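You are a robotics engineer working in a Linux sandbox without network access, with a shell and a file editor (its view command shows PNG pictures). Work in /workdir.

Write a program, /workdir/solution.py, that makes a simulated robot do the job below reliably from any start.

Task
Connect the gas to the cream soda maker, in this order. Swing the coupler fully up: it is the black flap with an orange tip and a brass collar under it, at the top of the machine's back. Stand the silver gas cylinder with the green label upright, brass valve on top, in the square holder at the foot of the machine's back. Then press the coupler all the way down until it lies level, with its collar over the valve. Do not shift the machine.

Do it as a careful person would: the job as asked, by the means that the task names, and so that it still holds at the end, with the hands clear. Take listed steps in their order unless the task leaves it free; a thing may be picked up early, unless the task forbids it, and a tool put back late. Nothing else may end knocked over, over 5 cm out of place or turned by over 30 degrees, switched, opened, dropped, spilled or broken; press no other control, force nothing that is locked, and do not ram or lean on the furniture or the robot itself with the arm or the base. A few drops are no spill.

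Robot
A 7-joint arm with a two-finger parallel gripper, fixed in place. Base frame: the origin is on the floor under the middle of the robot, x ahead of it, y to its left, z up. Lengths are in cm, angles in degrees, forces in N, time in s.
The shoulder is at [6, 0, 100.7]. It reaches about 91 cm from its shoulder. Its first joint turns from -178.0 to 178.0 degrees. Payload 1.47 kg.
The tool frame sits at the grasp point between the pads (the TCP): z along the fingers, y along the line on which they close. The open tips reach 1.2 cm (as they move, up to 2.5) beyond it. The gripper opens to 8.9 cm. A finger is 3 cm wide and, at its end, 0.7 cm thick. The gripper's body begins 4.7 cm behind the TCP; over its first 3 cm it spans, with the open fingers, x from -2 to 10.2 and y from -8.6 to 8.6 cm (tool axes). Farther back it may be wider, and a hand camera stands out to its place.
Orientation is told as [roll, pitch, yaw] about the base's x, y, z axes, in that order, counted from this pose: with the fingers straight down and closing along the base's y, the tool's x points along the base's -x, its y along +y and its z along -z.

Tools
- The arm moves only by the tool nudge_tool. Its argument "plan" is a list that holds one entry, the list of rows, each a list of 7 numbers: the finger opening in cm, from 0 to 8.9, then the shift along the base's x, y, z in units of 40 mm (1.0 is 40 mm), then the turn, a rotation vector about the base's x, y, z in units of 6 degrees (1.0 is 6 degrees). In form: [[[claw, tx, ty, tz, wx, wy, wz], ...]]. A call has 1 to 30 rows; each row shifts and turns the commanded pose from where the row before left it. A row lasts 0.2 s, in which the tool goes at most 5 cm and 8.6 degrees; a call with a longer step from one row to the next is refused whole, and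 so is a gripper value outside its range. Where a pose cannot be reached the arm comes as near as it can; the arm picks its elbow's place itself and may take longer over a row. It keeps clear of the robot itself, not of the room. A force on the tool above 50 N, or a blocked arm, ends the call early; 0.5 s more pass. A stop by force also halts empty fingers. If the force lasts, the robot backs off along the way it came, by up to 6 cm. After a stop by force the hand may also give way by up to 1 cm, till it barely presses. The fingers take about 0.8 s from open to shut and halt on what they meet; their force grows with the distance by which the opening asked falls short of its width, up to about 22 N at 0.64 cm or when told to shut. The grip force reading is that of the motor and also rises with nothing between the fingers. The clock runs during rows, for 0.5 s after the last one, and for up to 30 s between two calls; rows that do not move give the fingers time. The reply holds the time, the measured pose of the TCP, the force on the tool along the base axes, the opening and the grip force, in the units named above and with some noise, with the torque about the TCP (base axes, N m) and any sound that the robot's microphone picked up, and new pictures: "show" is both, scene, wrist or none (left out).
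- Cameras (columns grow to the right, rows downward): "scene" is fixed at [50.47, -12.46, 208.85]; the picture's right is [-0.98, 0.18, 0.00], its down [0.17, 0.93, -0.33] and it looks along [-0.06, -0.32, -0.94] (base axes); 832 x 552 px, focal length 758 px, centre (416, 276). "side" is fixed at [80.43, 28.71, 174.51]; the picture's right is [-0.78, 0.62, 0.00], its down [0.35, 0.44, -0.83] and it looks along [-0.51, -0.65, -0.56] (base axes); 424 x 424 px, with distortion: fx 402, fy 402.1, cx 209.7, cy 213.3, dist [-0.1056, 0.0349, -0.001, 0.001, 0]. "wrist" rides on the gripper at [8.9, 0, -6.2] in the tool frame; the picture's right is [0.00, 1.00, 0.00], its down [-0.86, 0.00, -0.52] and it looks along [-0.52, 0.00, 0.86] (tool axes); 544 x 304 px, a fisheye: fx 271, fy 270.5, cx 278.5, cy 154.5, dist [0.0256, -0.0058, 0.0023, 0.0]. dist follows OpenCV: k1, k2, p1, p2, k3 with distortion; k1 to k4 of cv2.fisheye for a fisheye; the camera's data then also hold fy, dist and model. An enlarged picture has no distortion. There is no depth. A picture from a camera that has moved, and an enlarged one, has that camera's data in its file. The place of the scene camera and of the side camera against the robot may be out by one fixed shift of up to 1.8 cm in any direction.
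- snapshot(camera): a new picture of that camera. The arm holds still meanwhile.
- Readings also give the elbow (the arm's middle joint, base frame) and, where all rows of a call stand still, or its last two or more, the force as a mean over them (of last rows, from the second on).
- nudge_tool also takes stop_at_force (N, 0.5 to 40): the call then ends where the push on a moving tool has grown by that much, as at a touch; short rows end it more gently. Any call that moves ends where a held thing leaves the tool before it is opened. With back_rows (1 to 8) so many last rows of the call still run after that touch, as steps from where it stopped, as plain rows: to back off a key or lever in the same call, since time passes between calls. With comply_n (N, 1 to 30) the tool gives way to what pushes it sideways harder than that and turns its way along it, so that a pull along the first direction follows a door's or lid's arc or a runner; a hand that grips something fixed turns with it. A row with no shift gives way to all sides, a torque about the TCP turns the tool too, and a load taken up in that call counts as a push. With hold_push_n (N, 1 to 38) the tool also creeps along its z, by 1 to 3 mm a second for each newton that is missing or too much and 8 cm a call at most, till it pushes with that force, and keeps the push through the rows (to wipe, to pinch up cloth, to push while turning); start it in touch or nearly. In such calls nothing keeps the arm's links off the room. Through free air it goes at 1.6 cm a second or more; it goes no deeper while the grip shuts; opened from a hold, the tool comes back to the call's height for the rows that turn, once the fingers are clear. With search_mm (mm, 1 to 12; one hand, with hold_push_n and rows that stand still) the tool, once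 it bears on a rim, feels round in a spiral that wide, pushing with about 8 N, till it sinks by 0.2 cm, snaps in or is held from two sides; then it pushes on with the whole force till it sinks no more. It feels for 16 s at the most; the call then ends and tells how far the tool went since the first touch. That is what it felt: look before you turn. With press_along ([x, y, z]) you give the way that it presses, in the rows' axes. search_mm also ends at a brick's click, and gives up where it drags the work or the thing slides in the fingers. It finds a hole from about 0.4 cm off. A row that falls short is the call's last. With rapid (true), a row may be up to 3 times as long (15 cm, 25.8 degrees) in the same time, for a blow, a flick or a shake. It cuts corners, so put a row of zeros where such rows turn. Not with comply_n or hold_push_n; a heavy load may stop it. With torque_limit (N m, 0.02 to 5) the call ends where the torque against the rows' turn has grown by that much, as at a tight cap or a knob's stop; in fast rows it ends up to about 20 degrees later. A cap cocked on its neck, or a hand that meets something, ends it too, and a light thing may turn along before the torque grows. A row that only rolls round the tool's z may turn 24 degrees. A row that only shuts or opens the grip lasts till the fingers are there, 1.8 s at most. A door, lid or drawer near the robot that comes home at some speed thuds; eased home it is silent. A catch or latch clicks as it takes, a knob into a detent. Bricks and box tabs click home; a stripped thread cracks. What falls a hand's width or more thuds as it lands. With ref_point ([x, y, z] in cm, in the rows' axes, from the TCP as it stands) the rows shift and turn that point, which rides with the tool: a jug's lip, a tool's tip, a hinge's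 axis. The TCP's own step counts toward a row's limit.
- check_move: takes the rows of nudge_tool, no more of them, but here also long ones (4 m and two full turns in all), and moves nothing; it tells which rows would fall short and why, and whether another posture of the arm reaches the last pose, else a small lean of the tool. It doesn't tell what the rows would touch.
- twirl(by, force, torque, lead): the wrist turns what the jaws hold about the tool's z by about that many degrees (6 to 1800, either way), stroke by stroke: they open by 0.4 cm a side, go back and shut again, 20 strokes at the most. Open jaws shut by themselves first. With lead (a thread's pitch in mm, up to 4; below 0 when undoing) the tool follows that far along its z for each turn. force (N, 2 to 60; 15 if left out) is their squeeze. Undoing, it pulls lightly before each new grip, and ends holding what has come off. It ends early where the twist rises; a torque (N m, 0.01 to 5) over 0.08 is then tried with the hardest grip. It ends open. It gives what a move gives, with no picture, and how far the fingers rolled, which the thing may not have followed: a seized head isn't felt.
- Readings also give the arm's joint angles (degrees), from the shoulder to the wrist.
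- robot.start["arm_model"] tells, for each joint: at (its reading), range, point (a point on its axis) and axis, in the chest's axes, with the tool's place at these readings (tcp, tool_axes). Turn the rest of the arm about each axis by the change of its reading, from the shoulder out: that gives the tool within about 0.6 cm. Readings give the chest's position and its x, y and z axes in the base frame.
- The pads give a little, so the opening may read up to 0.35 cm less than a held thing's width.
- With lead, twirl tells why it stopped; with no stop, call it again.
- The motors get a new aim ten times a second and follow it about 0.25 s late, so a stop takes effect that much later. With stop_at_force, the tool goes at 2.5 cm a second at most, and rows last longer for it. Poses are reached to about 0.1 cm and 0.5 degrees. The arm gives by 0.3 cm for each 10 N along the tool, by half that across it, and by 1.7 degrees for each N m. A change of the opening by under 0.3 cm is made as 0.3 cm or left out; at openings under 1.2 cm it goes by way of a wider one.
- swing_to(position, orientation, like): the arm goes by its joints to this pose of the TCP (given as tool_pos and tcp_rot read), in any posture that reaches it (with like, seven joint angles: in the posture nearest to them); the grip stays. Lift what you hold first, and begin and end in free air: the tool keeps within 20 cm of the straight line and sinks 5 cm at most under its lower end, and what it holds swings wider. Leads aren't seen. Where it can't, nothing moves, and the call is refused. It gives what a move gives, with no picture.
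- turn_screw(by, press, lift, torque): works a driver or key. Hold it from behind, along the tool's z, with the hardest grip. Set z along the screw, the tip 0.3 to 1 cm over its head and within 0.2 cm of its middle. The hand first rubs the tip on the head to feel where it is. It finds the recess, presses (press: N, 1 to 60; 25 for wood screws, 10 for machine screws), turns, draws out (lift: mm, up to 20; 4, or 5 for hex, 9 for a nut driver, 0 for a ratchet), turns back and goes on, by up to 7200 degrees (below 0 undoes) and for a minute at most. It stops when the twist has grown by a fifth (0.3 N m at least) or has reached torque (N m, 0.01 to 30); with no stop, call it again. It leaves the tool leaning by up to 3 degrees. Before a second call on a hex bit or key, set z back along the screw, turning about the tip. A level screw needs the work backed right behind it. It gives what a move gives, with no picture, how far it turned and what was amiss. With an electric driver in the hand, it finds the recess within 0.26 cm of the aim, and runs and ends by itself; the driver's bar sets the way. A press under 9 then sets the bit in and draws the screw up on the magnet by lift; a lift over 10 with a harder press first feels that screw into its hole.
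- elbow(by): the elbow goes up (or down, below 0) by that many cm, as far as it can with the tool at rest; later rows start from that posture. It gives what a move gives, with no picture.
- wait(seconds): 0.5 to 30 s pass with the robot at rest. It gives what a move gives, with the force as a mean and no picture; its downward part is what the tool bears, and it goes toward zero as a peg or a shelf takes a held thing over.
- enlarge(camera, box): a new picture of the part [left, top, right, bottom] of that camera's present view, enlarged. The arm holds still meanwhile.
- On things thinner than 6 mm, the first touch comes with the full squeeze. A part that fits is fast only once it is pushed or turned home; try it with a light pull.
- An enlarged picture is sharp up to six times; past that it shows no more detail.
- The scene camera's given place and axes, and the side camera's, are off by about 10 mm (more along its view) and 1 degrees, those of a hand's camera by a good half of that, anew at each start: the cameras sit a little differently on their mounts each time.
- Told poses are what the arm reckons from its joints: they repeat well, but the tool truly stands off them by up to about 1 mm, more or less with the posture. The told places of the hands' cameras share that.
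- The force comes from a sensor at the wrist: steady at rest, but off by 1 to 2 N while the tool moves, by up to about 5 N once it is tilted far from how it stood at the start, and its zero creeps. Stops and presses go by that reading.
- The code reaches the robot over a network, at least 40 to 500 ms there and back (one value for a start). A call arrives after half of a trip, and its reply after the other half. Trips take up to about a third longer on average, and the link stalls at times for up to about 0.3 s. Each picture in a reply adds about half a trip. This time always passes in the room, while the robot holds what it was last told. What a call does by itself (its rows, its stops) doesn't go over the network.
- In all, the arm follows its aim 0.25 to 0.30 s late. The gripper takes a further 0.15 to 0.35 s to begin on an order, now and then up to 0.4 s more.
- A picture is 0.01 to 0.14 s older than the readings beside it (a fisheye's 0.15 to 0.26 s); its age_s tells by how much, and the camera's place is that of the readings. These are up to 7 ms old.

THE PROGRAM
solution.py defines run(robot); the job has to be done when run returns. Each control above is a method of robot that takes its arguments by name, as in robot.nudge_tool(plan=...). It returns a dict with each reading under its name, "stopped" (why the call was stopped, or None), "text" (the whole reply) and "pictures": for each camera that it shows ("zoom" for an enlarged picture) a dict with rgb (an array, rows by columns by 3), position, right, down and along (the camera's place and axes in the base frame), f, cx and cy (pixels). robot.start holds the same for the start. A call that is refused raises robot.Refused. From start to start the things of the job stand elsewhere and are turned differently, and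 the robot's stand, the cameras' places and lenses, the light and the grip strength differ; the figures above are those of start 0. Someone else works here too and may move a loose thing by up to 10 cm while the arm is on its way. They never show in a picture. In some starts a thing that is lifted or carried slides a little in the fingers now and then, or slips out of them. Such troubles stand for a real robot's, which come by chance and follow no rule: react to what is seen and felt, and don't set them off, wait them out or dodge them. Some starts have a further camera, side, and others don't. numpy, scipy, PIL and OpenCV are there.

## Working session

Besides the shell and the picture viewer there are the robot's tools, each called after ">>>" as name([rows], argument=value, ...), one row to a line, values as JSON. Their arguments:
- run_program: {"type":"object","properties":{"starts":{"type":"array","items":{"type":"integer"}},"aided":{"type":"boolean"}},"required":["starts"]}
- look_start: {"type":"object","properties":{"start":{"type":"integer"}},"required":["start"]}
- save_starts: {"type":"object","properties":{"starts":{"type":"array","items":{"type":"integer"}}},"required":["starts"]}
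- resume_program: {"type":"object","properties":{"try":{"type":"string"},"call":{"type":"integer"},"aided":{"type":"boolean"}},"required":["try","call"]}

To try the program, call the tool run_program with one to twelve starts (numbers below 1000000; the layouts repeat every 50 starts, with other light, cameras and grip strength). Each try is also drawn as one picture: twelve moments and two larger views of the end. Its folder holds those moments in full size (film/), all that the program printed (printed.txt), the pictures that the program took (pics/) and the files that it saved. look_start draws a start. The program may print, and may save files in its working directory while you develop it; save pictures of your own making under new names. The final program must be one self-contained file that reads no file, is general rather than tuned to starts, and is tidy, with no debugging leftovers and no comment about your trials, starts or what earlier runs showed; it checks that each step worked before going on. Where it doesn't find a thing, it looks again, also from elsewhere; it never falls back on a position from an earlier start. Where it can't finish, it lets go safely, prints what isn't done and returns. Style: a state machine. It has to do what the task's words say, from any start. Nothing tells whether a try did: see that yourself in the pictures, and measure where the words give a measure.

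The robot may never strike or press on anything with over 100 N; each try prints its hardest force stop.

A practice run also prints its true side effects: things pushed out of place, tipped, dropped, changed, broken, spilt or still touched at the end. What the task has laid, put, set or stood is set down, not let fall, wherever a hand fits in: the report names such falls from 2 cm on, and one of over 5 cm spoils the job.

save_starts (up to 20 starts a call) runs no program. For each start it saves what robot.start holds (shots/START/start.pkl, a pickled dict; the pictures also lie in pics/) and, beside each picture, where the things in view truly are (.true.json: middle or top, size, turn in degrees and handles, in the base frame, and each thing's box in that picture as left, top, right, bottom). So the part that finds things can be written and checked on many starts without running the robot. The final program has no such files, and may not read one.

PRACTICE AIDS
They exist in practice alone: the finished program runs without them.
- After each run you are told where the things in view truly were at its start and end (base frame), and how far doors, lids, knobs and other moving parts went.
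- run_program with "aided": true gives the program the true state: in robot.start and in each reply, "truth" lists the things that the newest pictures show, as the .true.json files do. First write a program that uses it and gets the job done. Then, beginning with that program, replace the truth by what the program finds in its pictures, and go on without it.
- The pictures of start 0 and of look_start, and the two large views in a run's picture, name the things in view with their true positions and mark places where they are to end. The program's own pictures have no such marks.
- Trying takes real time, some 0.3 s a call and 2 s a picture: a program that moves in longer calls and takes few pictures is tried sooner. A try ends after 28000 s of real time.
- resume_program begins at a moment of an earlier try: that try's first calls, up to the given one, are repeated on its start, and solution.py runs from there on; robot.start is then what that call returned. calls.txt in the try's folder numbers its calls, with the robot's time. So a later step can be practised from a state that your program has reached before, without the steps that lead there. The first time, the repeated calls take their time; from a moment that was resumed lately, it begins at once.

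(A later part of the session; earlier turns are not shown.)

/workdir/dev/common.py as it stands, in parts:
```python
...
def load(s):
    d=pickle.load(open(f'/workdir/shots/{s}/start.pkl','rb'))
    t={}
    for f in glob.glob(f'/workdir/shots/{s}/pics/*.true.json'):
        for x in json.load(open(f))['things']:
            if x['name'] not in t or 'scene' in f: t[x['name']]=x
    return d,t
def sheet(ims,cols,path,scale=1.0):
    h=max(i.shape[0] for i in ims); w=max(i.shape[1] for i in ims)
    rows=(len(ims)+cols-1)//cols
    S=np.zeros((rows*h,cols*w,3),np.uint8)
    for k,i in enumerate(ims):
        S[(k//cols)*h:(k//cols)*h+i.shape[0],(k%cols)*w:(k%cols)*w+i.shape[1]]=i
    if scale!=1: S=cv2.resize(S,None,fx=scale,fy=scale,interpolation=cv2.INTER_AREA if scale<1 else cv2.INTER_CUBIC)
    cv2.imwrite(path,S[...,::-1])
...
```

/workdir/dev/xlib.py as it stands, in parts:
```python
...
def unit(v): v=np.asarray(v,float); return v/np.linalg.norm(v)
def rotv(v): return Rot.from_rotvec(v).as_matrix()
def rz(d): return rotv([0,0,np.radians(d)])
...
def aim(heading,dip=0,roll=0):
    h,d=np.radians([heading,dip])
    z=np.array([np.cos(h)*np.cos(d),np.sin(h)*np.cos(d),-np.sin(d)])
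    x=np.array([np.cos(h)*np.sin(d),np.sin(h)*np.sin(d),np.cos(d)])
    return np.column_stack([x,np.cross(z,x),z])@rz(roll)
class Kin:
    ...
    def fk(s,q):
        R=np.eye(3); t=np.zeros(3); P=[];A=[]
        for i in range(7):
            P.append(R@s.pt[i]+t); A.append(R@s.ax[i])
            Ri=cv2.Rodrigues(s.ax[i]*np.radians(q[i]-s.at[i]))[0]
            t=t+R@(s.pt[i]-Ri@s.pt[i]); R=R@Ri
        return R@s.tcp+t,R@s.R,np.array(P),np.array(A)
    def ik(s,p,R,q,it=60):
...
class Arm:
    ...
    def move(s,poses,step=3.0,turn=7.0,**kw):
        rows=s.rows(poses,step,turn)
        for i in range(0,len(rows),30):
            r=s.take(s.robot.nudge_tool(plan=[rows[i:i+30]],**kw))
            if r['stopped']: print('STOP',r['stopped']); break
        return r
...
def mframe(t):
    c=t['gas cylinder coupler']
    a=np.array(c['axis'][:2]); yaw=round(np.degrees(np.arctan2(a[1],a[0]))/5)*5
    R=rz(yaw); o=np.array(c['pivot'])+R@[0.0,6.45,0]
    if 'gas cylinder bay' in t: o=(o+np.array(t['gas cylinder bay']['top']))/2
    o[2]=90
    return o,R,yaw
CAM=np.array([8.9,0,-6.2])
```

```bash
cd /workdir/dev; cat > k1.py <<'E'
from common import load
from xlib import *
for s in (5,16,22,19,1):
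    d,t=load(s); K=Kin(d); o,M,yaw=mframe(t); W=lambda *v:o+M@np.array(v,float)
    print('start',s,'shoulder',M.T@(np.array([6,0,100.7])-o))
    def tr(n,p,R):
        az=np.degrees(np.arctan2(p[1],p[0]-6))
        q,e=K.ik(p,R,[az,-20,0,60,0,30,0],200)
        _,_,P,A=K.fk(q)
        print('  ',n,q.round(0),'e %.1f'%e,'elbow',(M.T@(P[3]-o)).round(0),'wrist',(M.T@(P[4]-o)).round(0))
    R=aim(yaw-30);tr('view',W(-32,14,48)-R@CAM,R)
    R=aim(yaw-30);tr('cpl0',W(-1,5,34),R)
    R=aim(yaw-30);tr('cpl110',W(-1,-9,46),R)
    for h,dip in((-90,0),(-70,0),(-70,25),(-60,0)):
        R=aim(yaw+h,dip);tr(f'place {h} {dip}',W(0,0,22),R);tr('  lift',W(0,0,32),R)
    g=np.array(t['spare gas cylinder']['centre']); az=np.degrees(np.arctan2(g[1],g[0]-6))
    for h,dip in((az,0),(az-40,0),(az,25)):
        tr(f'pick {h-yaw:.0f} {dip}',g+[0,0,5],aim(h,dip))
E
python3 k1.py
```

```text
start 5 shoulder [-60.94  21.21  10.7 ]
   view [ 28. -67.  17. 160.  -3.  -4.  18.] e 0.0 elbow [-80.  37.  27.] wrist [-49.  21.  32.]
   cpl0 [-40. -27.  86. 124.  19. -29.  10.] e 0.0 elbow [-52.  32.  37.] wrist [-23.  16.  27.]
   cpl110 [ 57.   6. -11.  94.  51. -15. -49.] e 0.0 elbow [-53.  19.  39.] wrist [-20.   8.  41.]
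   place -90 0 [-64. -81.  83.  89.  -3.  51.  81.] e 0.0 elbow [-39.  40.  16.] wrist [-8. 25. 21.]
     lift [-67. -69.  83.  80. -12.  56.  78.] e 0.0 elbow [-39.  38.  22.] wrist [-7. 25. 30.]
   place -70 0 [-56. -83.  81. 112.   8.  17.  72.] e 0.0 elbow [-42.  43.  15.] wrist [-15.  21.  20.]
     lift [-56. -69.  77. 104.  -7.  22.  72.] e 0.0 elbow [-43.  42.  22.] wrist [-15.  21.  30.]
   place -70 25 [-56. -43.  94. 102. -18.  34.  73.] e 0.0 elbow [-46.  36.  32.] wrist [-15.  19.  30.]
     lift [-60. -32.  99.  88. -27.  47.  70.] e 0.0 elbow [-48.  31.  35.] wrist [-15.  20.  40.]
   place -60 0 [-55. -80.  84. 119.  16.   1.  62.] e 0.0 elbow [-42.  44.  17.] wrist [-18.  18.  18.]
     lift [-54. -66.  77. 112.  -1.   6.  64.] e 0.0 elbow [-44.  42.  24.] wrist [-18.  18.  29.]
   pick -56 0 [  9.  14.   0. 135.   0. -59.  -0.] e 0.0 elbow [-54.  11.  38.] wrist [-40.  -9.  12.]
   pick -96 0 [-86. -81.  85. 127.  19.  -3.  61.] e 0.0 elbow [-33.  31.  16.] wrist [-30.  -4.  16.]
   pick -56 25 [  9.  -1.   0. 132.   0. -16.  -0.] e 0.0 elbow [-58.  17.  40.] wrist [-41.  -8.  24.]
start 16 shoulder [-68.51  27.4   10.7 ]
   view [ 65. -42.  20. 150.  -1. -19.  14.] e 0.0 elbow [-79.  40.  36.] wrist [-49.  22.  32.]
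   cpl0 [ 65.  29.  54.  92.  47. -47. -65.] e 0.0 elbow [-53.  18.  35.] wrist [-19.  23.  31.]
   cpl110 [89. 25. -9. 72.  6. -7. -2.] e 0.0 elbow [-53.  20.  35.] wrist [-22.   4.  38.]
   place -90 0 [-43. -80.  88.  58.  -3.  59.  82.] e 0.0 elbow [-40.  36.  16.] wrist [-8. 25. 21.]
     lift [-52. -70.  94.  39. -11.  68.  76.] e 0.0 elbow [-41.  31.  20.] wrist [-7. 25. 30.]
   place -70 0 [-30. -83.  84.  89.  10.  21.  72.] e 0.0 elbow [-43.  42.  15.] wrist [-15.  21.  20.]
     lift [-33. -67.  86.  80.  -7.  26.  73.] e 0.0 elbow [-44.  40.  22.] wrist [-15.  21.  30.]
   place -70 25 [-40. -46. 114.  78. -18.  38.  70.] e 0.0 elbow [-46.  35.  29.] wrist [-15.  20.  30.]
     lift [-49. -42. 123.  60. -20.  51.  63.] e 0.0 elbow [-47.  31.  31.] wrist [-14.  20.  39.]
   place -60 0 [-29. -81.  87.  97.  22.   4.  59.] e 0.0 elbow [-43.  42.  16.] wrist [-18.  18.  18.]
     lift [-30. -66.  86.  90.   1.   9.  64.] e 0.0 elbow [-45.  40.  23.] wrist [-18.  18.  29.]
   pick -49 0 [ 61.  44.   0.  86.   0. -40.  -0.] e 0.0 elbow [-53.   9.  28.] wrist [-32. -14.  12.]
   pick -89 0 [-69. -87.  84.  76.  23.  15.  65.] e 0.0 elbow [-39.  23.  13.] wrist [-23.  -8.  17.]
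   pick -49 25 [61. 33. -0. 84.  0. -2. -0.] e 0.0 elbow [-55.  12.  32.] wrist [-33. -13.  24.]
start 22 shoulder [-53.24  13.11  10.7 ]
   view [ 38. -93.  21. 162.  -5.  21.  26.] e 0.0 elbow [-79.  28.  14.] wrist [-50.  20.  32.]
   cpl0 [-12. -47.  60. 142.   5. -22.  34.] e 0.0 elbow [-53.  33.  33.] wrist [-25.  14.  28.]
   cpl110 [  2. -20.  34. 122.  -1. -15.  12.] e 0.0 elbow [-53.  20.  40.] wrist [-23.   2.  39.]
   place -90 0 [-44. -84.  80. 107.  -3.  53.  80.] e 0.0 elbow [-39.  39.  15.] wrist [-7. 25. 21.]
     lift [-46. -73.  75.  99. -12.  57.  76.] e 0.0 elbow [-39.  37.  21.] wrist [-7. 25. 30.]
   place -70 0 [-34. -84.  78. 128.   3.  22.  74.] e 0.0 elbow [-43.  41.  15.] wrist [-15.  21.  20.]
     lift [-35. -73.  69. 120.  -8.  26.  71.] e 0.0 elbow [-44.  39.  21.] wrist [-15.  21.  29.]
   place -70 25 [-29. -49.  77. 119. -13.  38.  72.] e 0.0 elbow [-47.  34.  31.] wrist [-15.  19.  30.]
     lift [-27. -39.  72. 106. -20.  49.  68.] e 0.0 elbow [-48.  30.  34.] wrist [-15.  20.  40.]
   place -60 0 [-32. -82.  78. 136.   9.   6.  67.] e 0.0 elbow [-45.  41.  16.] wrist [-18.  18.  19.]
     lift [-32. -71.  67. 128.  -4.  11.  65.] e 0.0 elbow [-45.  39.  22.] wrist [-18.  18.  29.]
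   pick -45 0 [ 20. -42.  -0. 181.  -0. -55.   0.] e 6.1 elbow [-64.  24.  36.] wrist [-44.   4.  15.]
   pick -85 0 [-16. -93.  69. 174.   4.  12.  65.] e 0.0 elbow [-53.  43.  11.] wrist [-37.  12.  17.]
   pick -45 25 [ 20. -68.  -0. 176.  -0.   8.  -0.] e 0.0 elbow [-71.  31.  26.] wrist [-46.   6.  24.]
start 19 shoulder [-48.21  41.6   10.7 ]
   view [-44. -69. -30. 155.   5.   1. -33.] e 0.0 elbow [-73.  47.  25.] wrist [-46.  27.  33.]
   cpl0 [-19.  -5. -51. 129. -25. -37.  16.] e 0.0 elbow [-47.  38.  40.] wrist [-23.  16.  27.]
   cpl110 [ 41. -29. -94.  93.  15.  -6. -44.] e 0.0 elbow [-49.  26.  36.] wrist [-20.   8.  41.]
   place -90 0 [-166.  -83.   81.  115.    9.   14.   70.] e 0.0 elbow [-23.  56.  15.] wrist [-7. 25. 19.]
     lift [-166.  -69.   76.  107.   -6.   19.   70.] e 0.0 elbow [-24.  55.  23.] wrist [-7. 25. 29.]
   place -70 0 [-166.  -66.   91.  126.   27.  -20.   42.] e 0.0 elbow [-24.  54.  23.] wrist [-13.  21.  16.]
     lift [-163.  -57.   80.  120.    8.  -12.   48.] e 0.0 elbow [-27.  54.  27.] wrist [-14.  21.  27.]
   place -70 25 [-160.  -34.   86.  118.  -18.    7.   57.] e 0.0 elbow [-33.  49.  35.] wrist [-14.  20.  29.]
     lift [-151.  -17.   82.  105.  -37.   24.   61.] e 0.0 elbow [-39.  45.  39.] wrist [-14.  20.  39.]
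   place -60 0 [-175.  -40.  109.  127.   29.  -40.   17.] e 0.0 elbow [-28.  47.  32.] wrist [-14.  20.  15.]
     lift [-163.  -39.   88.  122.   17.  -26.   24.] e 0.0 elbow [-31.  50.  33.] wrist [-15.  20.  25.]
   pick -64 0 [-89.  36.   0.  99.   0. -45.  -0.] e 0.0 elbow [-39.  22.  31.] wrist [-26.  -4.  12.]
   pick -104 0 [-175.  -77.   86.  109.   -8.   -0.   84.] e 31.8 elbow [-21.  51.  18.] wrist [-7. 19. 19.]
   pick -64 25 [-89.  25.  -0.  97.   0.  -7.  -0.] e 0.0 elbow [-41.  26.  35.] wrist [-26.  -4.  24.]
start 1 shoulder [-61.9    3.99  10.7 ]
   view [-60. -79.  39. 150.  -9.  19.  46.] e 0.0 elbow [-83.  23.  20.] wrist [-51.  18.  34.]
   cpl0 [-115.  -57.   73.  123.    3.   -8.   51.] e 0.0 elbow [-57.  28.  28.] wrist [-25.  12.  29.]
   cpl110 [-123.  -30.   69.  109.  -11.   -8.   39.] e 0.0 elbow [-55.  16.  37.] wrist [-25.  -1.  40.]
   place -90 0 [-147.  -81.   85.   72.   -5.   76.   83.] e 0.0 elbow [-42.  26.  16.] wrist [-8. 25. 21.]
     lift [-152.  -71.   85.   60.  -12.   80.   77.] e 0.0 elbow [-41.  23.  21.] wrist [-7. 25. 30.]
   place -70 0 [-131.  -82.   81.  102.   -2.   42.   80.] e 0.0 elbow [-49.  30.  15.] wrist [-15.  21.  21.]
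     lift [-133.  -70.   79.   93.  -12.   46.   77.] e 0.0 elbow [-49.  28.  22.] wrist [-15.  21.  30.]
   place -70 25 [-134.  -50.   95.   92.  -13.   54.   78.] e 0.0 elbow [-50.  24.  29.] wrist [-15.  19.  31.]
     lift [-139.  -41.   99.   77.  -20.   65.   73.] e 0.0 elbow [-49.  20.  32.] wrist [-15.  19.  40.]
   place -60 0 [-127.  -83.   80.  112.    3.   25.   75.] e 0.0 elbow [-51.  31.  15.] wrist [-19.  18.  20.]
     lift [-128.  -70.   76.  104.   -9.   29.   74.] e 0.0 elbow [-51.  29.  22.] wrist [-19.  18.  30.]
   pick -28 0 [-53.  25.   0. 118.   0. -53.  -0.] e 0.0 elbow [-47.  -4.  35.] wrist [-23. -17.  12.]
   pick -68 0 [-161.  -83.   86.  110.   22.    2.   60.] e 0.0 elbow [-37.  21.  15.] wrist [-17.  -8.  16.]
   pick -28 25 [-53.  12.   0. 115.   0. -13.  -0.] e 0.0 elbow [-52.  -1.  38.] wrist [-24. -16.  24.]
```

```bash
cd /workdir/dev; cat > e1.py <<'E'
def run(robot):
    a=Arm(robot); o,M,yaw=mframe(a.truth)
    W=lambda *v:o+M@np.array(v,float)
    def log(n): print(n,(M.T@(a.p-o)).round(1),'q',a.q.round(0),'F',a.F,'el',(M.T@(np.array(a.r['elbow'])-o)).round(0),'t',a.r['time_s'])
    a.move([(a.p+[0,0,10],None)]); log('up')
    shots=[]
    def view(n,c,head,dip,roll=0,box=[110,0,450,304],pic=True):
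        R=aim(yaw+head,dip,roll); p=W(*c)-R@CAM
        a.move([(p,R)])
        log(n+' err %.1f'%np.linalg.norm(a.p-p))
        if pic:
            r=robot.snapshot(camera='wrist'); z=robot.enlarge(camera='wrist',box=box)
            shots.append((n,a.p,a.R,r['pictures']['wrist'],z['pictures']['zoom']))
    view('u',(-32,12,46),-25,70,-179)
    view('u2',(-26,16,50),-25,40,-90)
    view('a',(-26,14,50),-30,12)
    view('b',(-26,-4,48),0,8)
    view('c',(-18,-2,50),0,5)
    view('d',(-16,16,50),-48,5)
    view('e',(-20,20,32),-45,10)
    view('f',(-8,26,32),-70,10)
    view('g',(-8,26,36),-70,-20)
    view('h',(-22,4,40),-12,-18)
    view('i',(-22,10,32),-25,10)
    view('j',(-22,22,42),-48,10,roll=45)
    view('k',(-22,22,42),-48,10,roll=-45)
    view('l',(-28,10,48),-70,10)
    view('m',(-30,6,38),-80,10)
    pickle.dump((shots,a.truth),open('shots.pkl','wb'))
E
cat xlib.py e1.py > ../solution.py
```

```text
(no output)
```

>>> run_program(starts=[5], aided=true)

```text
start 5: the program ran to its end; ended at 50 s after 46 calls; force stops 0; side effects: none; picture: runs/007_start5/film.png
truly, at the start (base frame, cm): gas cylinder coupler middle [51.7, 45.9, 124.2], turned to -3.0 degrees (shut -3.0, open 110.0); spare gas cylinder middle [66.5, 10.0, 105.0], turned -153.0 degrees; gas cylinder bay top [51.0, 46.3, 92.0], turned 65.0 degrees
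truly, at the end (base frame, cm): gas cylinder coupler middle [51.7, 45.9, 124.2], turned to -3.0 degrees (shut -3.0, open 110.0); spare gas cylinder middle [66.5, 10.0, 105.0], turned -153.0 degrees; soda maker middle [57.2, 43.3, 107.5], turned 65.0 degrees; soda maker clamp middle [62.8, 40.7, 117.7], slid to 0.02 (shut 0.0, open 3.8); soda maker gas button middle [62.2, 41.0, 125.4], slid to -0.0 (shut 0.0, open 0.4)
truly, parts that move: gas cylinder coupler turns from -3 (shut) to 110 (open) degrees: -3 at the start, -3 to -3 on the way, -3 at the end; soda maker gas button slides from 0 (shut) to 4 (open) mm: -0 at the start, -0 to -0 on the way, -0 at the end; soda maker clamp slides from 0 (shut) to 38 (open) mm: 0.2 at the start, 0.2 to 0.2 on the way, 0.2 at the end
up [-47.5  -1.8  42.9] q [  46.  -19.  -24.   67.  -10.  129. -163.] F [-0.1 -0.4  0. ] el [-66.  21.  40.] t 1.5
u err 0.1 [-22.6   7.4  43.1] q [  58.  -12.   -8.   73.   -5.   99. -171.] F [ 0.5 -0.4 -0.2] el [-62.  21.  40.] t 4.1
u2 err 0.1 [-25.4   5.9  46.1] q [ 36. -39.   4. 108.   3.  61. -91.] F [0.5 0.1 0.4] el [-73.  29.  37.] t 8.3
a err 0.1 [-22.4  11.9  40. ] q [ 14. -63.  31. 144.  38.  17. -11.] F [0.6 0.2 0.2] el [-74.  42.  28.] t 12.7
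b err 0.0 [-21.1  -4.   38.4] q [ 78. -48. -37. 135.  40.  13. -68.] F [0.2 0.2 0.3] el [-79.  14.  33.] t 15.5
c err 0.1 [-12.6  -2.   40.6] q [ 97. -38. -44. 124.  45.   3. -70.] F [ 0.  -0.4  0.5] el [-72.  10.  36.] t 17.5
d err 0.2 [-12.3  12.   40.4] q [ 47.  -0.  39. 101.  91. -68. -80.] F [ 0.8  0.2 -0.1] el [-56.  23.  40.] t 20.6
e err 0.2 [-16.8  16.9  22.3] q [ 51.  -0.  44. 136.  86. -72. -45.] F [0.5 0.2 0.2] el [-57.  24.  40.] t 23.5
f err 0.2 [-6.4 21.5 22.1] q [ 88.  44.   6.  67.  98. -95. -69.] F [0.5 0.3 0.1] el [-39.  31.  28.] t 26.5
g err 0.1 [-5.  17.8 29.7] q [102.  47. -28.  76.  89. -87. -60.] F [0.6 0.2 0. ] el [-40.  34.  27.] t 29.7
h err 0.2 [-13.5   2.4  33.4] q [ 88.  -8. -51. 146. -17. -68.   6.] F [0.4 0.3 0.3] el [-60.  17.  40.] t 33.0
i err 0.2 [-17.9   7.9  22.3] q [ 80. -25. -11. 161.  43. -47. -33.] F [0.4 0.  0.4] el [-68.  18.  39.] t 35.8
j err 0.1 [-13.9  22.5  34.7] q [ 90.   6.  10. 100.  97. -81. -30.] F [0.5 0.3 0.3] el [-54.  26.  39.] t 38.9
k err 0.1 [-23.4  14.   34.8] q [  90.  -18.    5.  126.   97.  -75. -119.] F [ 0.7  0.4 -0.2] el [-65.  20.  40.] t 42.9
l err 0.0 [-26.4   5.7  38.2] q [ 80. -11.   2. 113.  99. -85. -78.] F [0.7 0.  0.4] el [-61.  21.  40.] t 46.0
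m err 0.1 [-29.1   1.5  28.2] q [ 75.  -8.   0. 131.  98. -84. -58.] F [0.5 0.4 0. ] el [-60.  21.  40.] t 49.1
```

```bash
cd /workdir/dev; ls ../runs/007_start5; cp ../runs/007_start5/shots.pkl m5.pkl; python3 -c "
from common import *
S,t=pickle.load(open('m5.pkl','rb'))
ims=[]
for n,p,R,w,z in S:
    im=w['rgb'].copy(); cv2.putText(im,n,(10,30),0,1,(255,0,255),2); ims.append(im)
print({k:(v if k!='rgb' else v.shape) for k,v in z.items()})
sheet(ims,3,'a.png')
"
```

```text
calls.txt
film
film.png
pics
printed.txt
shots.pkl
solution.py
{'position': array([ 32.75,  21.7 , 127.77]), 'right': array([-0.2519, -0.9677,  0.0071]), 'down': array([-0.6386,  0.1607, -0.7526]), 'along': array([ 0.7272, -0.1941, -0.6585]), 'f': 333.0, 'cx': 268.5, 'cy': 276.9, 'age_s': 0.197, 'rgb': (544, 544, 3)}
```

View /workdir/dev/a.png

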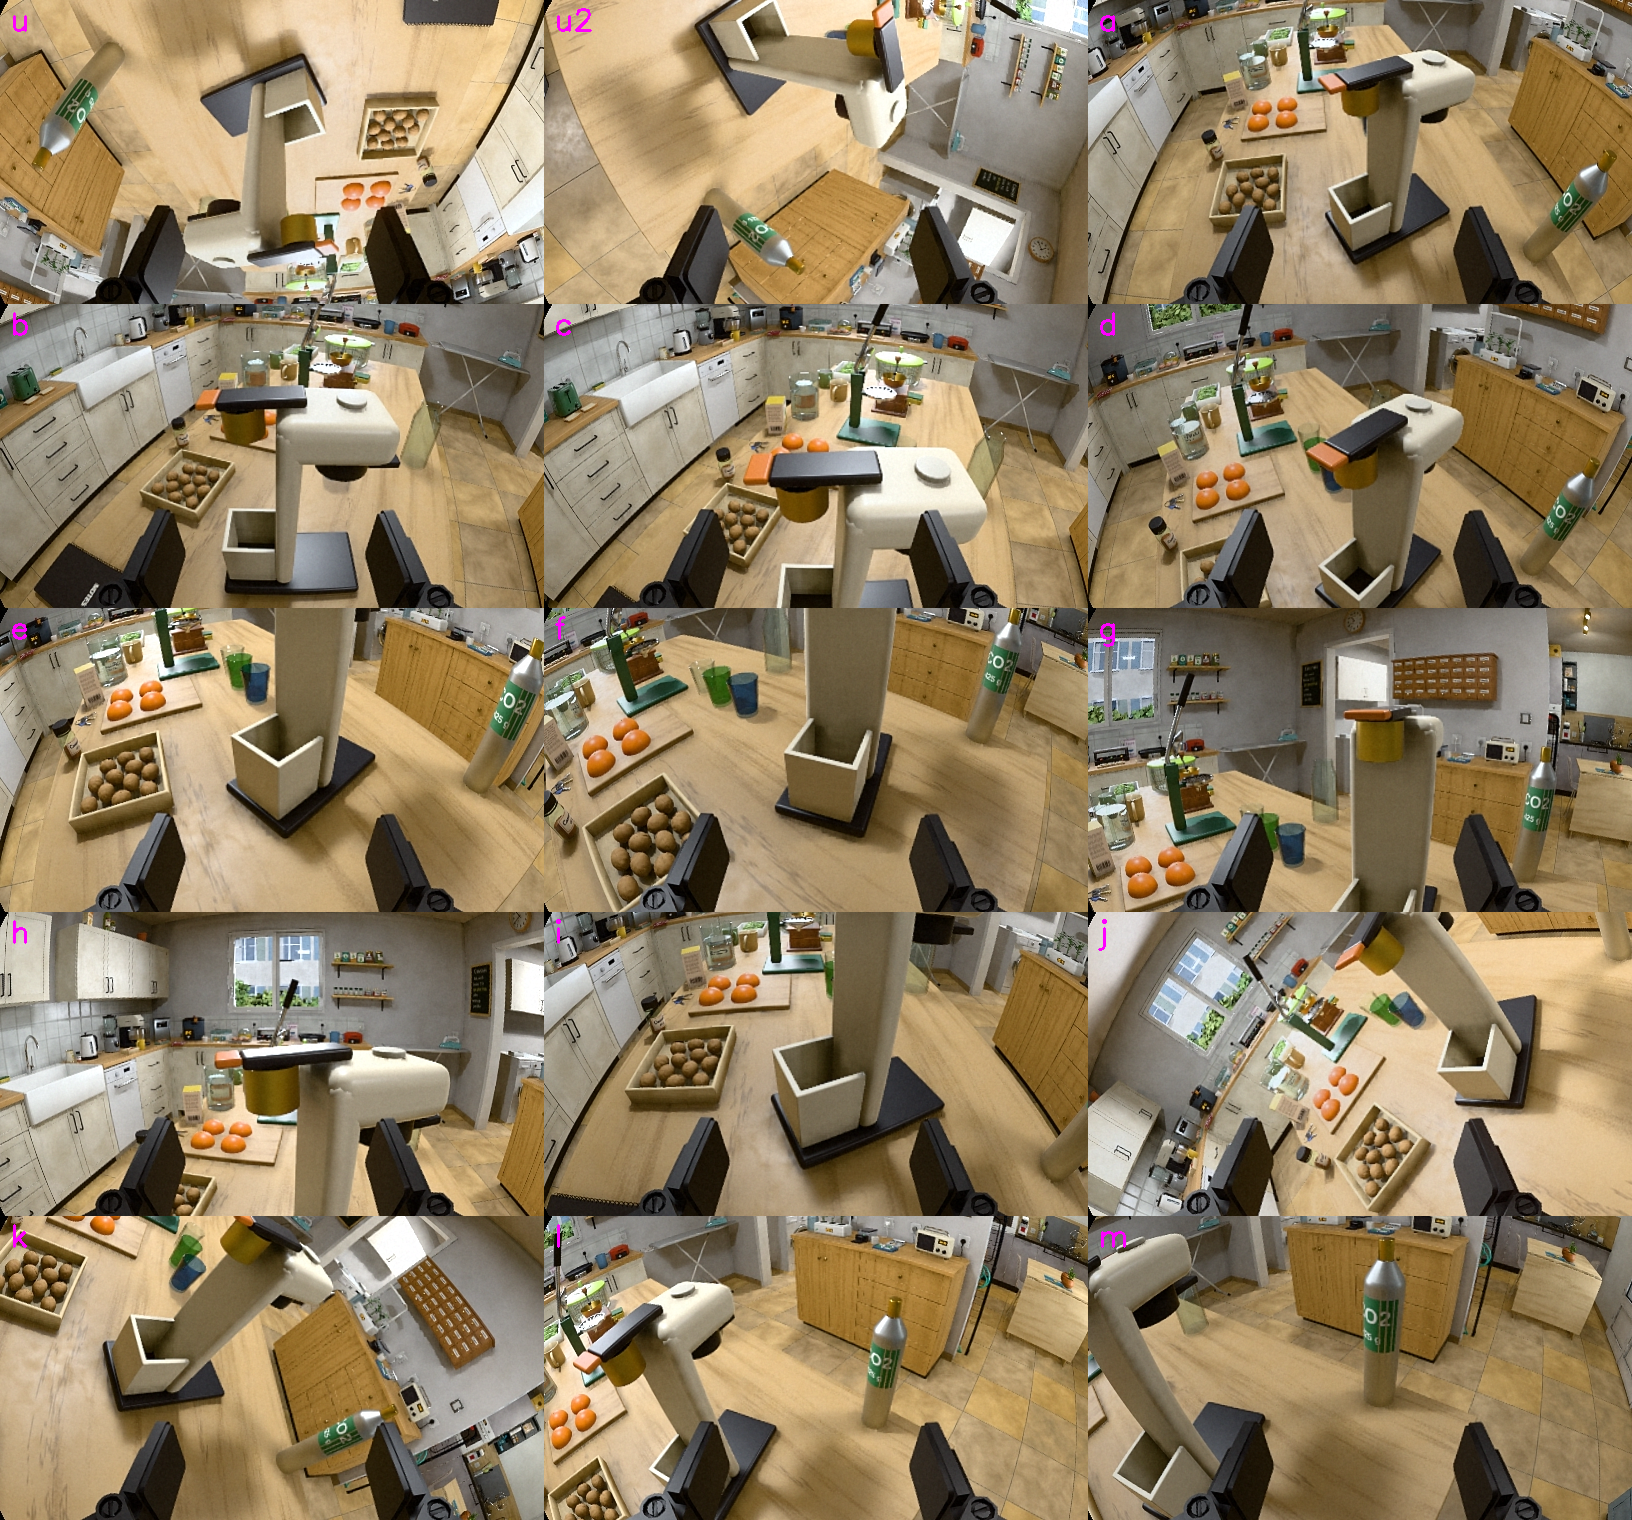

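```bash
cd /workdir/dev; cat > ov.py <<'E'
from common import *
from xlib import *
import sys
S,t=pickle.load(open('m5.pkl','rb')); o,M,yaw=mframe(t)
def proj(c,P):
    d=(P@M.T+o-c['position'])@np.array([c['right'],c['down'],c['along']]).T
    return d[:,:2]/d[:,2:]*c['f']+[c['cx'],c['cy']]
def planeview(c,axis,val,u,v,res=40):
    # u,v ranges on the remaining axes
    U,V=np.meshgrid(np.arange(u[0],u[1],1/res),np.arange(v[1],v[0],-1/res))
    P=np.insert(np.stack([U.ravel(),V.ravel()],1),axis,val,1)
    q=proj(c,P).reshape(*U.shape,2).astype('f4')
    im=cv2.remap(c['rgb'],q[...,0],q[...,1],cv2.INTER_CUBIC)
    ov=im.copy()
    for a in range(int(u[0]),int(u[1])+1):
        x=int((a-u[0])*res); cv2.line(ov,(x,0),(x,9999),(0,255,255),1); cv2.putText(im,str(a),(x+2,12),0,.4,(255,0,255))
    for a in range(int(v[0]),int(v[1])+1):
        y=int((v[1]-a)*res); cv2.line(ov,(0,y),(9999,y),(0,255,255),1); cv2.putText(im,str(a),(2,y-2),0,.4,(255,0,255))
    return cv2.addWeighted(im,.75,ov,.25,0)
Z={s[0]:s[4] for s in S}
sheet([planeview(Z['h'],0,-2,(-10,7),(28,39)),planeview(Z['c'],2,36.2,(-10,7),(-5,6)),planeview(Z['f'],1,4.3,(-9,8),(0,11)),planeview(Z['e'],2,10,(-8,9),(-5,6))],2,'a.png')
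E
python3 ov.py
```

```text
(no output)
```

View /workdir/dev/a.png

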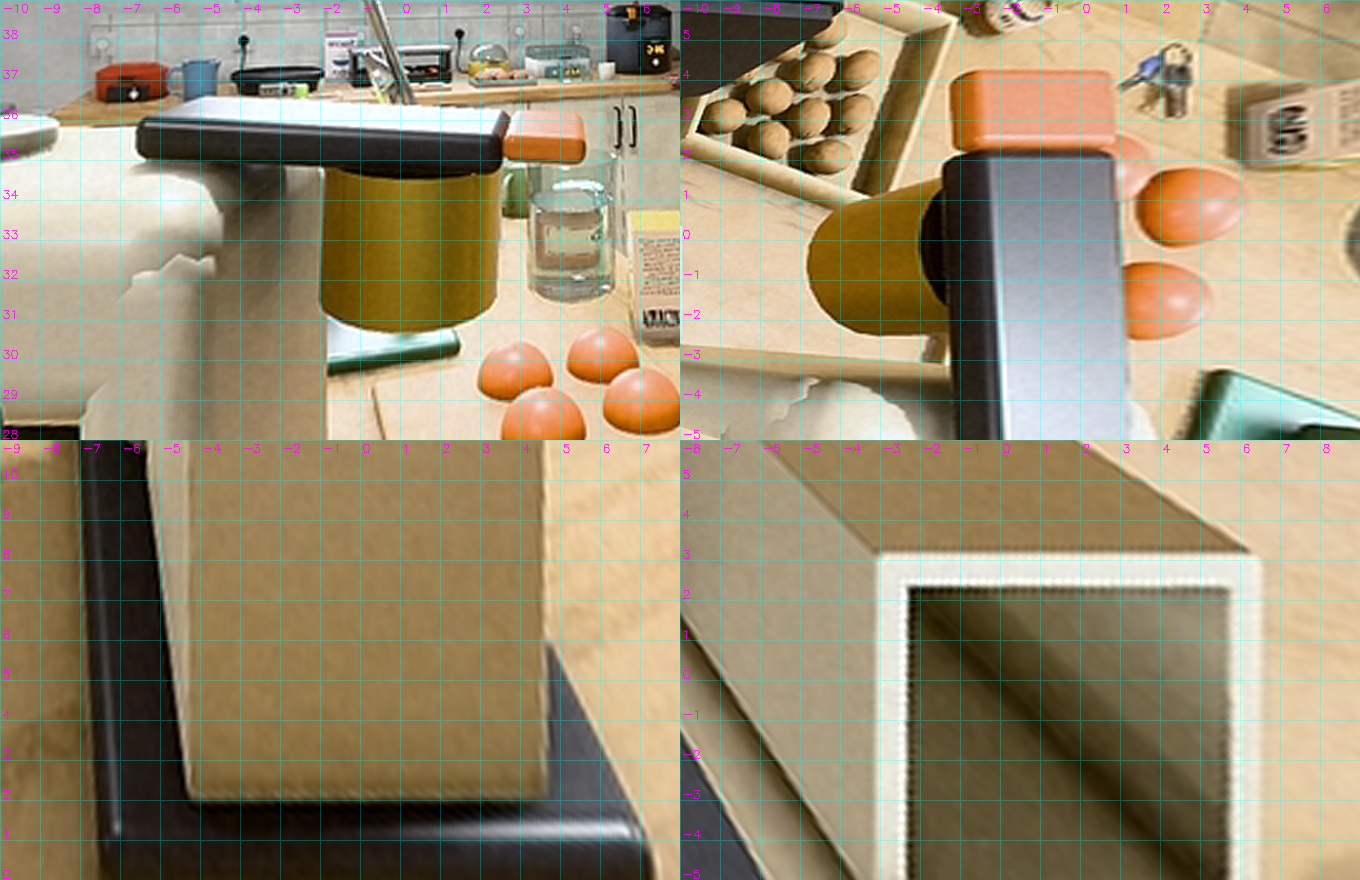

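```bash
cd /workdir/dev; cat > fitmodel.py <<'E'
from common import load,sheet
from xlib import *
from scipy.optimize import least_squares
from scipy.ndimage import map_coordinates as mc
import itertools,sys
S,t=pickle.load(open('m5.pkl','rb')); o,M,yaw=mframe(t)
par=dict(bx=7,by0=-19.4,by1=5.6,bz=2,br=.5,hx=4.4,hy=4.4,hi=3.6,hiy=3.6,hz=12,cx=5.5,cy0=-7,cy1=-3.7,cr=1.3,kx=5.5,ky0=-17.5,ky1=-4.5,kz0=28.5,kz1=35,kr=1.5,
 fx=2,f0=0,f1=9,ft=.6,fr=.25,tx=1.9,t1=11,tt=.4,tz=0,tr=.2,or_=2.2,oy=6.4,oz=-4.0,py=-6.45,pz=35.7,
 gx=-26.3,gy=-29.4,gr=3,g1=23.5,g2=27,gn=1.1,gv=1.1,g3=30,
 mx=0,my=0,mz=0,rx=0,ry=0,rz=0,ox=0,oy_=0,oyaw=0)
I=np.eye(3)
def boxes(p):
    F=rotv([np.radians(-3),0,0]); pv=np.array([0,p['py'],p['pz']]); Z=np.zeros(3)
    return [((-p['bx'],p['by0'],0),(p['bx'],p['by1'],p['bz']),p['br'],I,Z),
     ((-p['cx'],p['cy0'],0),(p['cx'],p['cy1'],34),p['cr'],I,Z),
     ((-p['kx'],p['ky0'],p['kz0']),(p['kx'],p['ky1'],p['kz1']),p['kr'],I,Z),
     ((-p['fx'],p['f0'],-p['ft']),(p['fx'],p['f1'],p['ft']),p['fr'],F,pv),
     ((-p['tx'],p['f1'],p['tz']-p['tt']),(p['tx'],p['t1'],p['tz']+p['tt']),p['tr'],F,pv),
     ((-p['hx'],-3.7,2),(-p['hi'],p['hy'],p['hz']),-1,I,Z),((p['hi'],-3.7,2),(p['hx'],p['hy'],p['hz']),-1,I,Z),((-p['hx'],p['hiy'],2),(p['hx'],p['hy'],p['hz']),-1,I,Z),
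     ((-1.8,p['oy']-1.8,p['oz']),(1.8,p['oy']+1.8,0),-1,F,pv)]
def samples(p,C):
    P=[];T=[];ok=[];N=10; s=np.linspace(.06,.94,N)[:,None]
    def add(a,b,v=True):
        a,b=np.array(a,float),np.array(b,float);P.append(a+s*(b-a));T.append(np.tile(unit(b-a),(N,1)));ok.append(np.full(N,v))
    for lo,hi,r,F,pv in boxes(p):
        if r<0: continue
        lo,hi=np.array(lo)+r,np.array(hi)-r; c=F.T@(C-pv)
        for k in range(3):
            i,j=(k+1)%3,(k+2)%3
            for si,sj in itertools.product((-1,1),repeat=2):
                a=lo.copy(); a[i]=hi[i] if si>0 else lo[i]; a[j]=hi[j] if sj>0 else lo[j]; b=a.copy(); b[k]=hi[k]
                n=unit(np.cross(I[k],c-a)); n*=np.sign(n[i]*si+n[j]*sj)
                add(F@(a+r*n)+pv,F@(b+r*n)+pv,n[i]*si>=0 and n[j]*sj>=0)
    for x,y,z in((p['hx'],p['hy'],p['hz']),(p['hi'],p['hiy'],p['hz']),(p['hx'],p['hy'],p['bz'])):
        add((-x,-3,z),(-x,y,z));add((x,-3,z),(x,y,z));add((-x,y,z),(x,y,z))
    for sx in(-1,1): add((sx*p['hx'],p['hy'],2),(sx*p['hx'],p['hy'],p['hz']))
    def rev(F,pv,prof,ring):
        c=F.T@(C-pv); u=unit(c*[1,1,0]); v=np.cross([0,0,1],u); d=np.hypot(*c[:2])
        for (r0,z0),(r1,z1) in prof:
            k=(r1-r0)/(z1-z0); cs=np.clip((r0+k*(c[2]-z0))/d,-1,1)
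            for sg in(-1,1):
                n=u*cs+sg*v*np.sqrt(1-cs*cs); add(F@(r0*n+[0,0,z0])+pv,F@(r1*n+[0,0,z1])+pv)
        for r,z,sg in ring:
            an=np.linspace(-1.1,1.1,N)[:,None]
            P.append((sg*r*(u*np.cos(an)+v*np.sin(an))+[0,0,z])@F.T+pv);T.append((-u*np.sin(an)+v*np.cos(an))@F.T);ok.append(np.ones(N,bool))
    F=rotv([np.radians(-3),0,0]); pv=np.array([0,p['py'],p['pz']])
    rev(F,pv+F@[0,p['oy'],0],[((p['or_'],p['oz']),(p['or_'],-1.2))],[(p['or_'],p['oz'],1)])
    rev(I,np.array([p['gx'],p['gy'],0]),[((p['gr'],1),(p['gr'],12)),((p['gr'],12),(p['gr'],p['g1'])),((p['gr'],p['g1']),(p['gn'],p['g2'])),((p['gv'],p['g2']+.3),(p['gv'],p['g3']))],[(p['gv'],p['g3'],-1),(p['gr'],0,1)])
    return np.vstack(P),np.vstack(T),np.concatenate(ok)
def hidden(P,C,B,sh=0.05):
    h=np.zeros(len(P),bool)
    for lo,hi,r,F,pv in B:
        m=sh+.3*max(r,0); c=F.T@(C-pv); D=(P-pv)@F-c; D[D==0]=1e-9
        a=(np.array(lo)+m-c)/D;b=(np.array(hi)-m-c)/D
        t0=np.minimum(a,b).max(1);t1=np.maximum(a,b).min(1)
        h|=(t0<t1)&(t0<1)&(t1>0)
    return h
def cam(p,s):
    n,tp,R,w,c=s
    Mo=M@rz(p['oyaw']);oo=o+[p['ox'],p['oy_'],0]
    C=Mo.T@(c['position']+R@[p['mx'],p['my'],p['mz']]-oo)
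    A=np.array([c['right'],c['down'],c['along']])@rotv(R@np.radians([p['rx'],p['ry'],p['rz']])).T@Mo
    return C,A,c
def proj(P,C,A,c):
    d=(P-C)@A.T; return d[:,:2]/np.maximum(d[:,2:],.1)*c['f']+[c['cx'],c['cy']]
def match(p,s,rng,draw=False):
    C,A,c=cam(p,s); P,T,ok=samples(p,C)
    Rt=M.T@s[2]; pt=M.T@(s[1]-o)
    ok&=~hidden(P,C,boxes(p)+[((-1.9,4.1,-6),(1.9,9,1.7),0,Rt,pt),((-1.9,-9,-6),(1.9,-4.1,1.7),0,Rt,pt)])
    q=proj(P,C,A,c); tg=proj(P+.05*T,C,A,c)-q; tg/=np.linalg.norm(tg,axis=1,keepdims=True)+1e-9; nm=tg[:,::-1]*[1,-1]
    ok&=(q>12).all(1)&(q<532).all(1)
    im=cv2.GaussianBlur(np.sqrt(c['rgb'].astype('f4')+10),(0,0),.7)
    k=np.arange(-rng,rng+.1,.25)
    pr=0
    for u in(-3,-1.5,0,1.5,3):
        g=(q[:,None]+u*tg[:,None]+k[None,:,None]*nm[:,None]).astype('f4'); pr=pr+cv2.remap(im,g[...,0],g[...,1],cv2.INTER_CUBIC)/5
    g=np.linalg.norm(pr[:,4:]-pr[:,:-4],axis=2); kk=k[2:-2]
    j=(g*np.exp(-.5*(kk/rng)**2)).argmax(1); ok&=(g[np.arange(len(j)),j]>.35)&(j>0)&(j<len(kk)-1)
    if draw:
        v=cv2.resize(c['rgb'],None,fx=1.5,fy=1.5,interpolation=cv2.INTER_CUBIC)
        for a in q[ok]: cv2.circle(v,tuple(int(x) for x in ((a+.5)*1.5-.5)*8),8,(0,255,255),-1,cv2.LINE_AA,3)
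        return v
    return ok,(q+kk[j][:,None]*nm)[ok],nm[ok]
fixed=('py','pz','bz')
names=[k for k in par if k not in fixed]; x0=np.array([par[k] for k in names],float); x=x0.copy()
sig=np.array([.05 if k in('ox','oy_','oyaw') else .5 for k in names])
for rng in(14,10,7,5,4,3,2.5,2.5):
    p={**par,**dict(zip(names,x))}; Ms=[match(p,s,rng) for s in S]
    def res(x):
        p={**par,**dict(zip(names,x))}; r=[(x-x0)/sig*.5]
        for s,(ok,q,nm) in zip(S,Ms):
            C,A,c=cam(p,s); r.append(((proj(samples(p,C)[0][ok],C,A,c)-q)*nm).sum(1))
        return np.concatenate(r)
    r=least_squares(res,x,loss='cauchy',f_scale=rng/4,max_nfev=4); x=r.x
    print(rng,len(r.fun),np.median(np.abs(r.fun)),flush=True)
p={**par,**dict(zip(names,x))}; print({k:round(float(v),2) for k,v in p.items()})
sheet([match(p,s,3,True) for s in S if s[0] in('b','d','h','l')],2,'a.png')
E
time python3 fitmodel.py
```

```text
Traceback (most recent call last):
  File "/workdir/dev/fitmodel.py", line 94, in <module>
    r=least_squares(res,x,loss='cauchy',f_scale=rng/4,max_nfev=4); x=r.x
  File "/workdir/dev/fitmodel.py", line 92, in res
    C,A,c=cam(p,s); r.append(((proj(samples(p,C)[0][ok],C,A,c)-q)*nm).sum(1))
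                                    ~~~~~~~~~~~~~~~^^^^
IndexError: boolean index did not match indexed array along axis 0; size of axis is 480 but size of corresponding boolean axis is 840

real	0m2.781s
user	0m2.878s
sys	0m0.121s
```

View /workdir/dev/a.png

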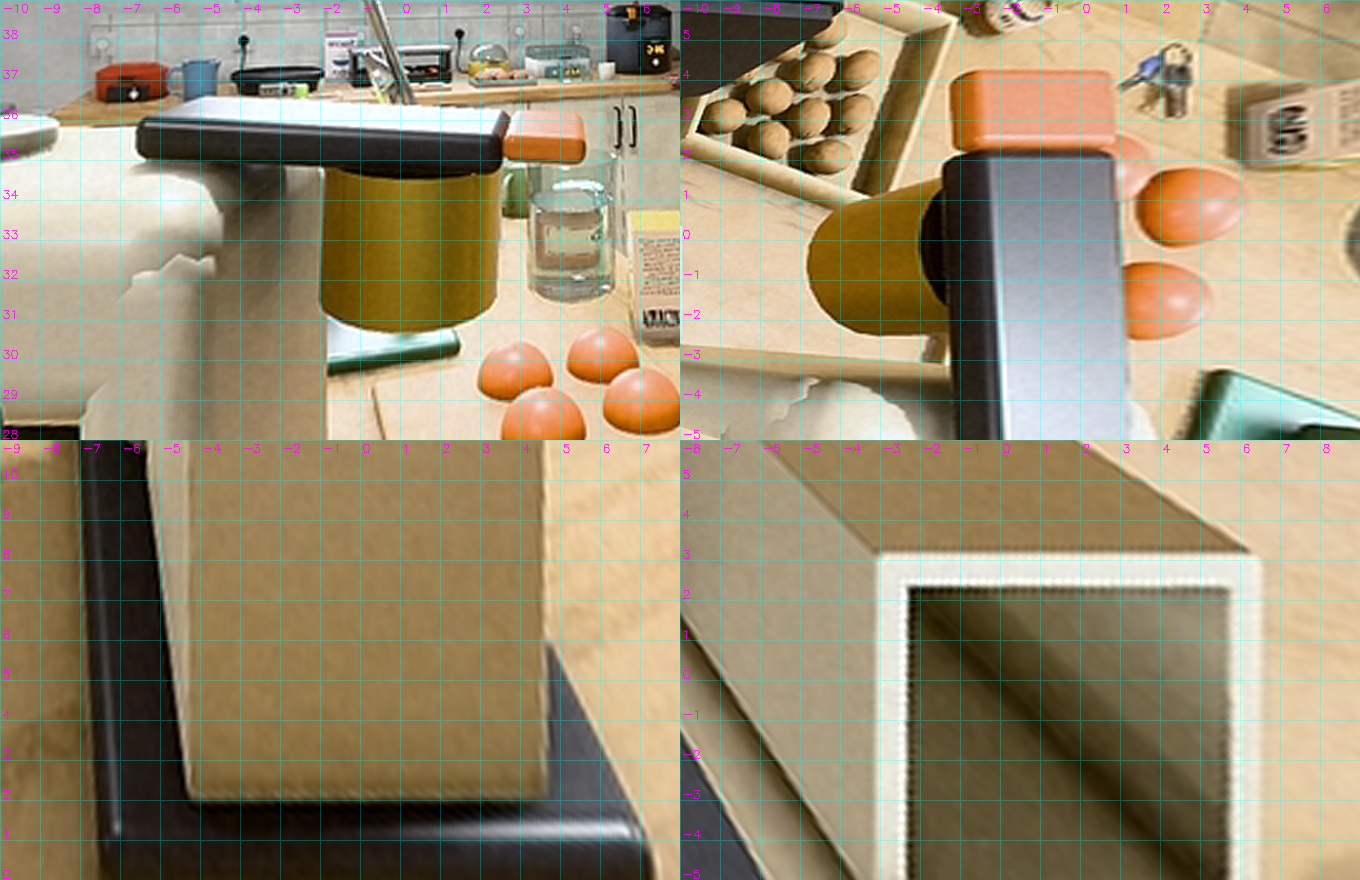

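```bash
cd /workdir/dev; sed -i 's/if r<0: continue/if r==-1: continue/; s/^sig=.*/sig=np.array([.02 if k in("ox","oy_","oyaw","br","fr","tr","cr","kr") else .2 for k in names])/; s/max_nfev=4/max_nfev=5,x_scale=.2/' fitmodel.py; sed -i 's/r=least_squares(res,x,\(.*\)); x=r.x/xs=x.copy(); r=least_squares(lambda d:res(xs+d),0*x,\1); x=xs+r.x/' fitmodel.py; time python3 fitmodel.py
```

```text
14 3979 0.982882406193716
10 4092 0.6722233946237256
7 4110 0.5054192664450495
5 4044 0.4010127854400574
4 4009 0.3445313757604692
3 4066 0.29001163723897605
2.5 4041 0.2714242011100346
2.5 4055 0.2605323980008638
{'bx': 6.86, 'by0': -18.43, 'by1': 6.2, 'bz': 2.0, 'br': 0.52, 'hx': 4.56, 'hy': 5.28, 'hi': 3.81, 'hiy': 4.53, 'hz': 11.88, 'cx': 5.42, 'cy0': -6.17, 'cy1': -3.14, 'cr': 1.31, 'kx': 5.51, 'ky0': -16.59, 'ky1': -4.5, 'kz0': 29.37, 'kz1': 34.94, 'kr': 1.93, 'fx': 1.95, 'f0': 0.07, 'f1': 9.78, 'ft': 0.59, 'fr': 0.4, 'tx': 2.01, 't1': 11.98, 'tt': 0.44, 'tz': 0.2, 'tr': 0.41, 'or_': 2.45, 'oy': 7.21, 'oz': -4.56, 'py': -6.45, 'pz': 35.7, 'gx': -26.21, 'gy': -28.7, 'gr': 2.99, 'g1': 23.68, 'g2': 27.01, 'gn': 1.13, 'gv': 1.06, 'g3': 29.86, 'mx': 0.49, 'my': 0.19, 'mz': -0.91, 'rx': 0.1, 'ry': 0.15, 'rz': -0.21, 'ox': 0.66, 'oy_': -0.49, 'oyaw': -0.0}
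real	1m21.671s
user	1m25.013s
sys	0m0.252s
```

```bash
cd /workdir/dev; python3 - <<'E'
s=open('fitmodel.py').read()
a=s.index("fixed=");b=s.index("p={**par,**dict(zip(names,x))}; print(")
s=s[:a]+'''fixed=('py','pz','bz','ox','oy_','oyaw')
par.update(hz=12,kz0=29.4,oz=-4.5,or_=2.4)
names=[k for k in par if k not in fixed]; x0=np.array([par[k] for k in names],float); x=x0.copy()
sig=np.array([.05 if k in("br","fr","tr","cr","kr") else .4 for k in names])
for rng in(14,14,10,10,7,7,5,5,4,4,3,3,2.5,2.5):
    p={**par,**dict(zip(names,x))}; Ms=[match(p,s,rng) for s in S]
    def res(x):
        p={**par,**dict(zip(names,x))}; r=[]
        for s,(ok,q,nm) in zip(S,Ms):
            C,A,c=cam(p,s); r.append(((proj(samples(p,C)[0][ok],C,A,c)-q)*nm).sum(1))
        return np.concatenate(r)
    r0=res(x); J=np.array([(res(x+e*1e-3)-r0)/1e-3 for e in np.eye(len(x))]).T; d=0*x
    for it in range(8):
        r=r0+J@d; w=1/(1+(r/(rng/4))**2)/(rng/2)**2
        d=-np.linalg.solve(J.T@(J*w[:,None])+np.diag(1/sig**2),J.T@(w*r0)+(x-x0)/sig**2)
    x=x+d
    print(rng,len(r),np.median(np.abs(r)),flush=True)
'''+s[b:]
open('fitmodel.py','w').write(s)
E
time python3 fitmodel.py | tail -3
```

```text
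2.5 3747 0.4572929927699093
2.5 3748 0.4855431687898334
{'bx': 6.99, 'by0': -19.26, 'by1': 5.29, 'bz': 2.0, 'br': 0.53, 'hx': 3.85, 'hy': 4.47, 'hi': 3.84, 'hiy': 3.67, 'hz': 11.74, 'cx': 5.55, 'cy0': -6.98, 'cy1': -4.07, 'cr': 1.31, 'kx': 5.48, 'ky0': -17.36, 'ky1': -4.32, 'kz0': 29.43, 'kz1': 34.77, 'kr': 1.53, 'fx': 2.07, 'f0': -0.69, 'f1': 8.94, 'ft': 0.53, 'fr': 0.26, 'tx': 1.99, 't1': 11.12, 'tt': 0.36, 'tz': 0.09, 'tr': 0.22, 'or_': 2.47, 'oy': 6.35, 'oz': -4.64, 'py': -6.45, 'pz': 35.7, 'gx': -26.35, 'gy': -29.54, 'gr': 2.99, 'g1': 23.66, 'g2': 27.01, 'gn': 1.12, 'gv': 1.06, 'g3': 29.85, 'mx': 0.5, 'my': 0.18, 'mz': -0.87, 'rx': 0.1, 'ry': 0.14, 'rz': -0.22, 'ox': 0.0, 'oy_': 0.0, 'oyaw': 0.0}
real	0m28.767s
user	0m30.038s
sys	0m0.368s
```

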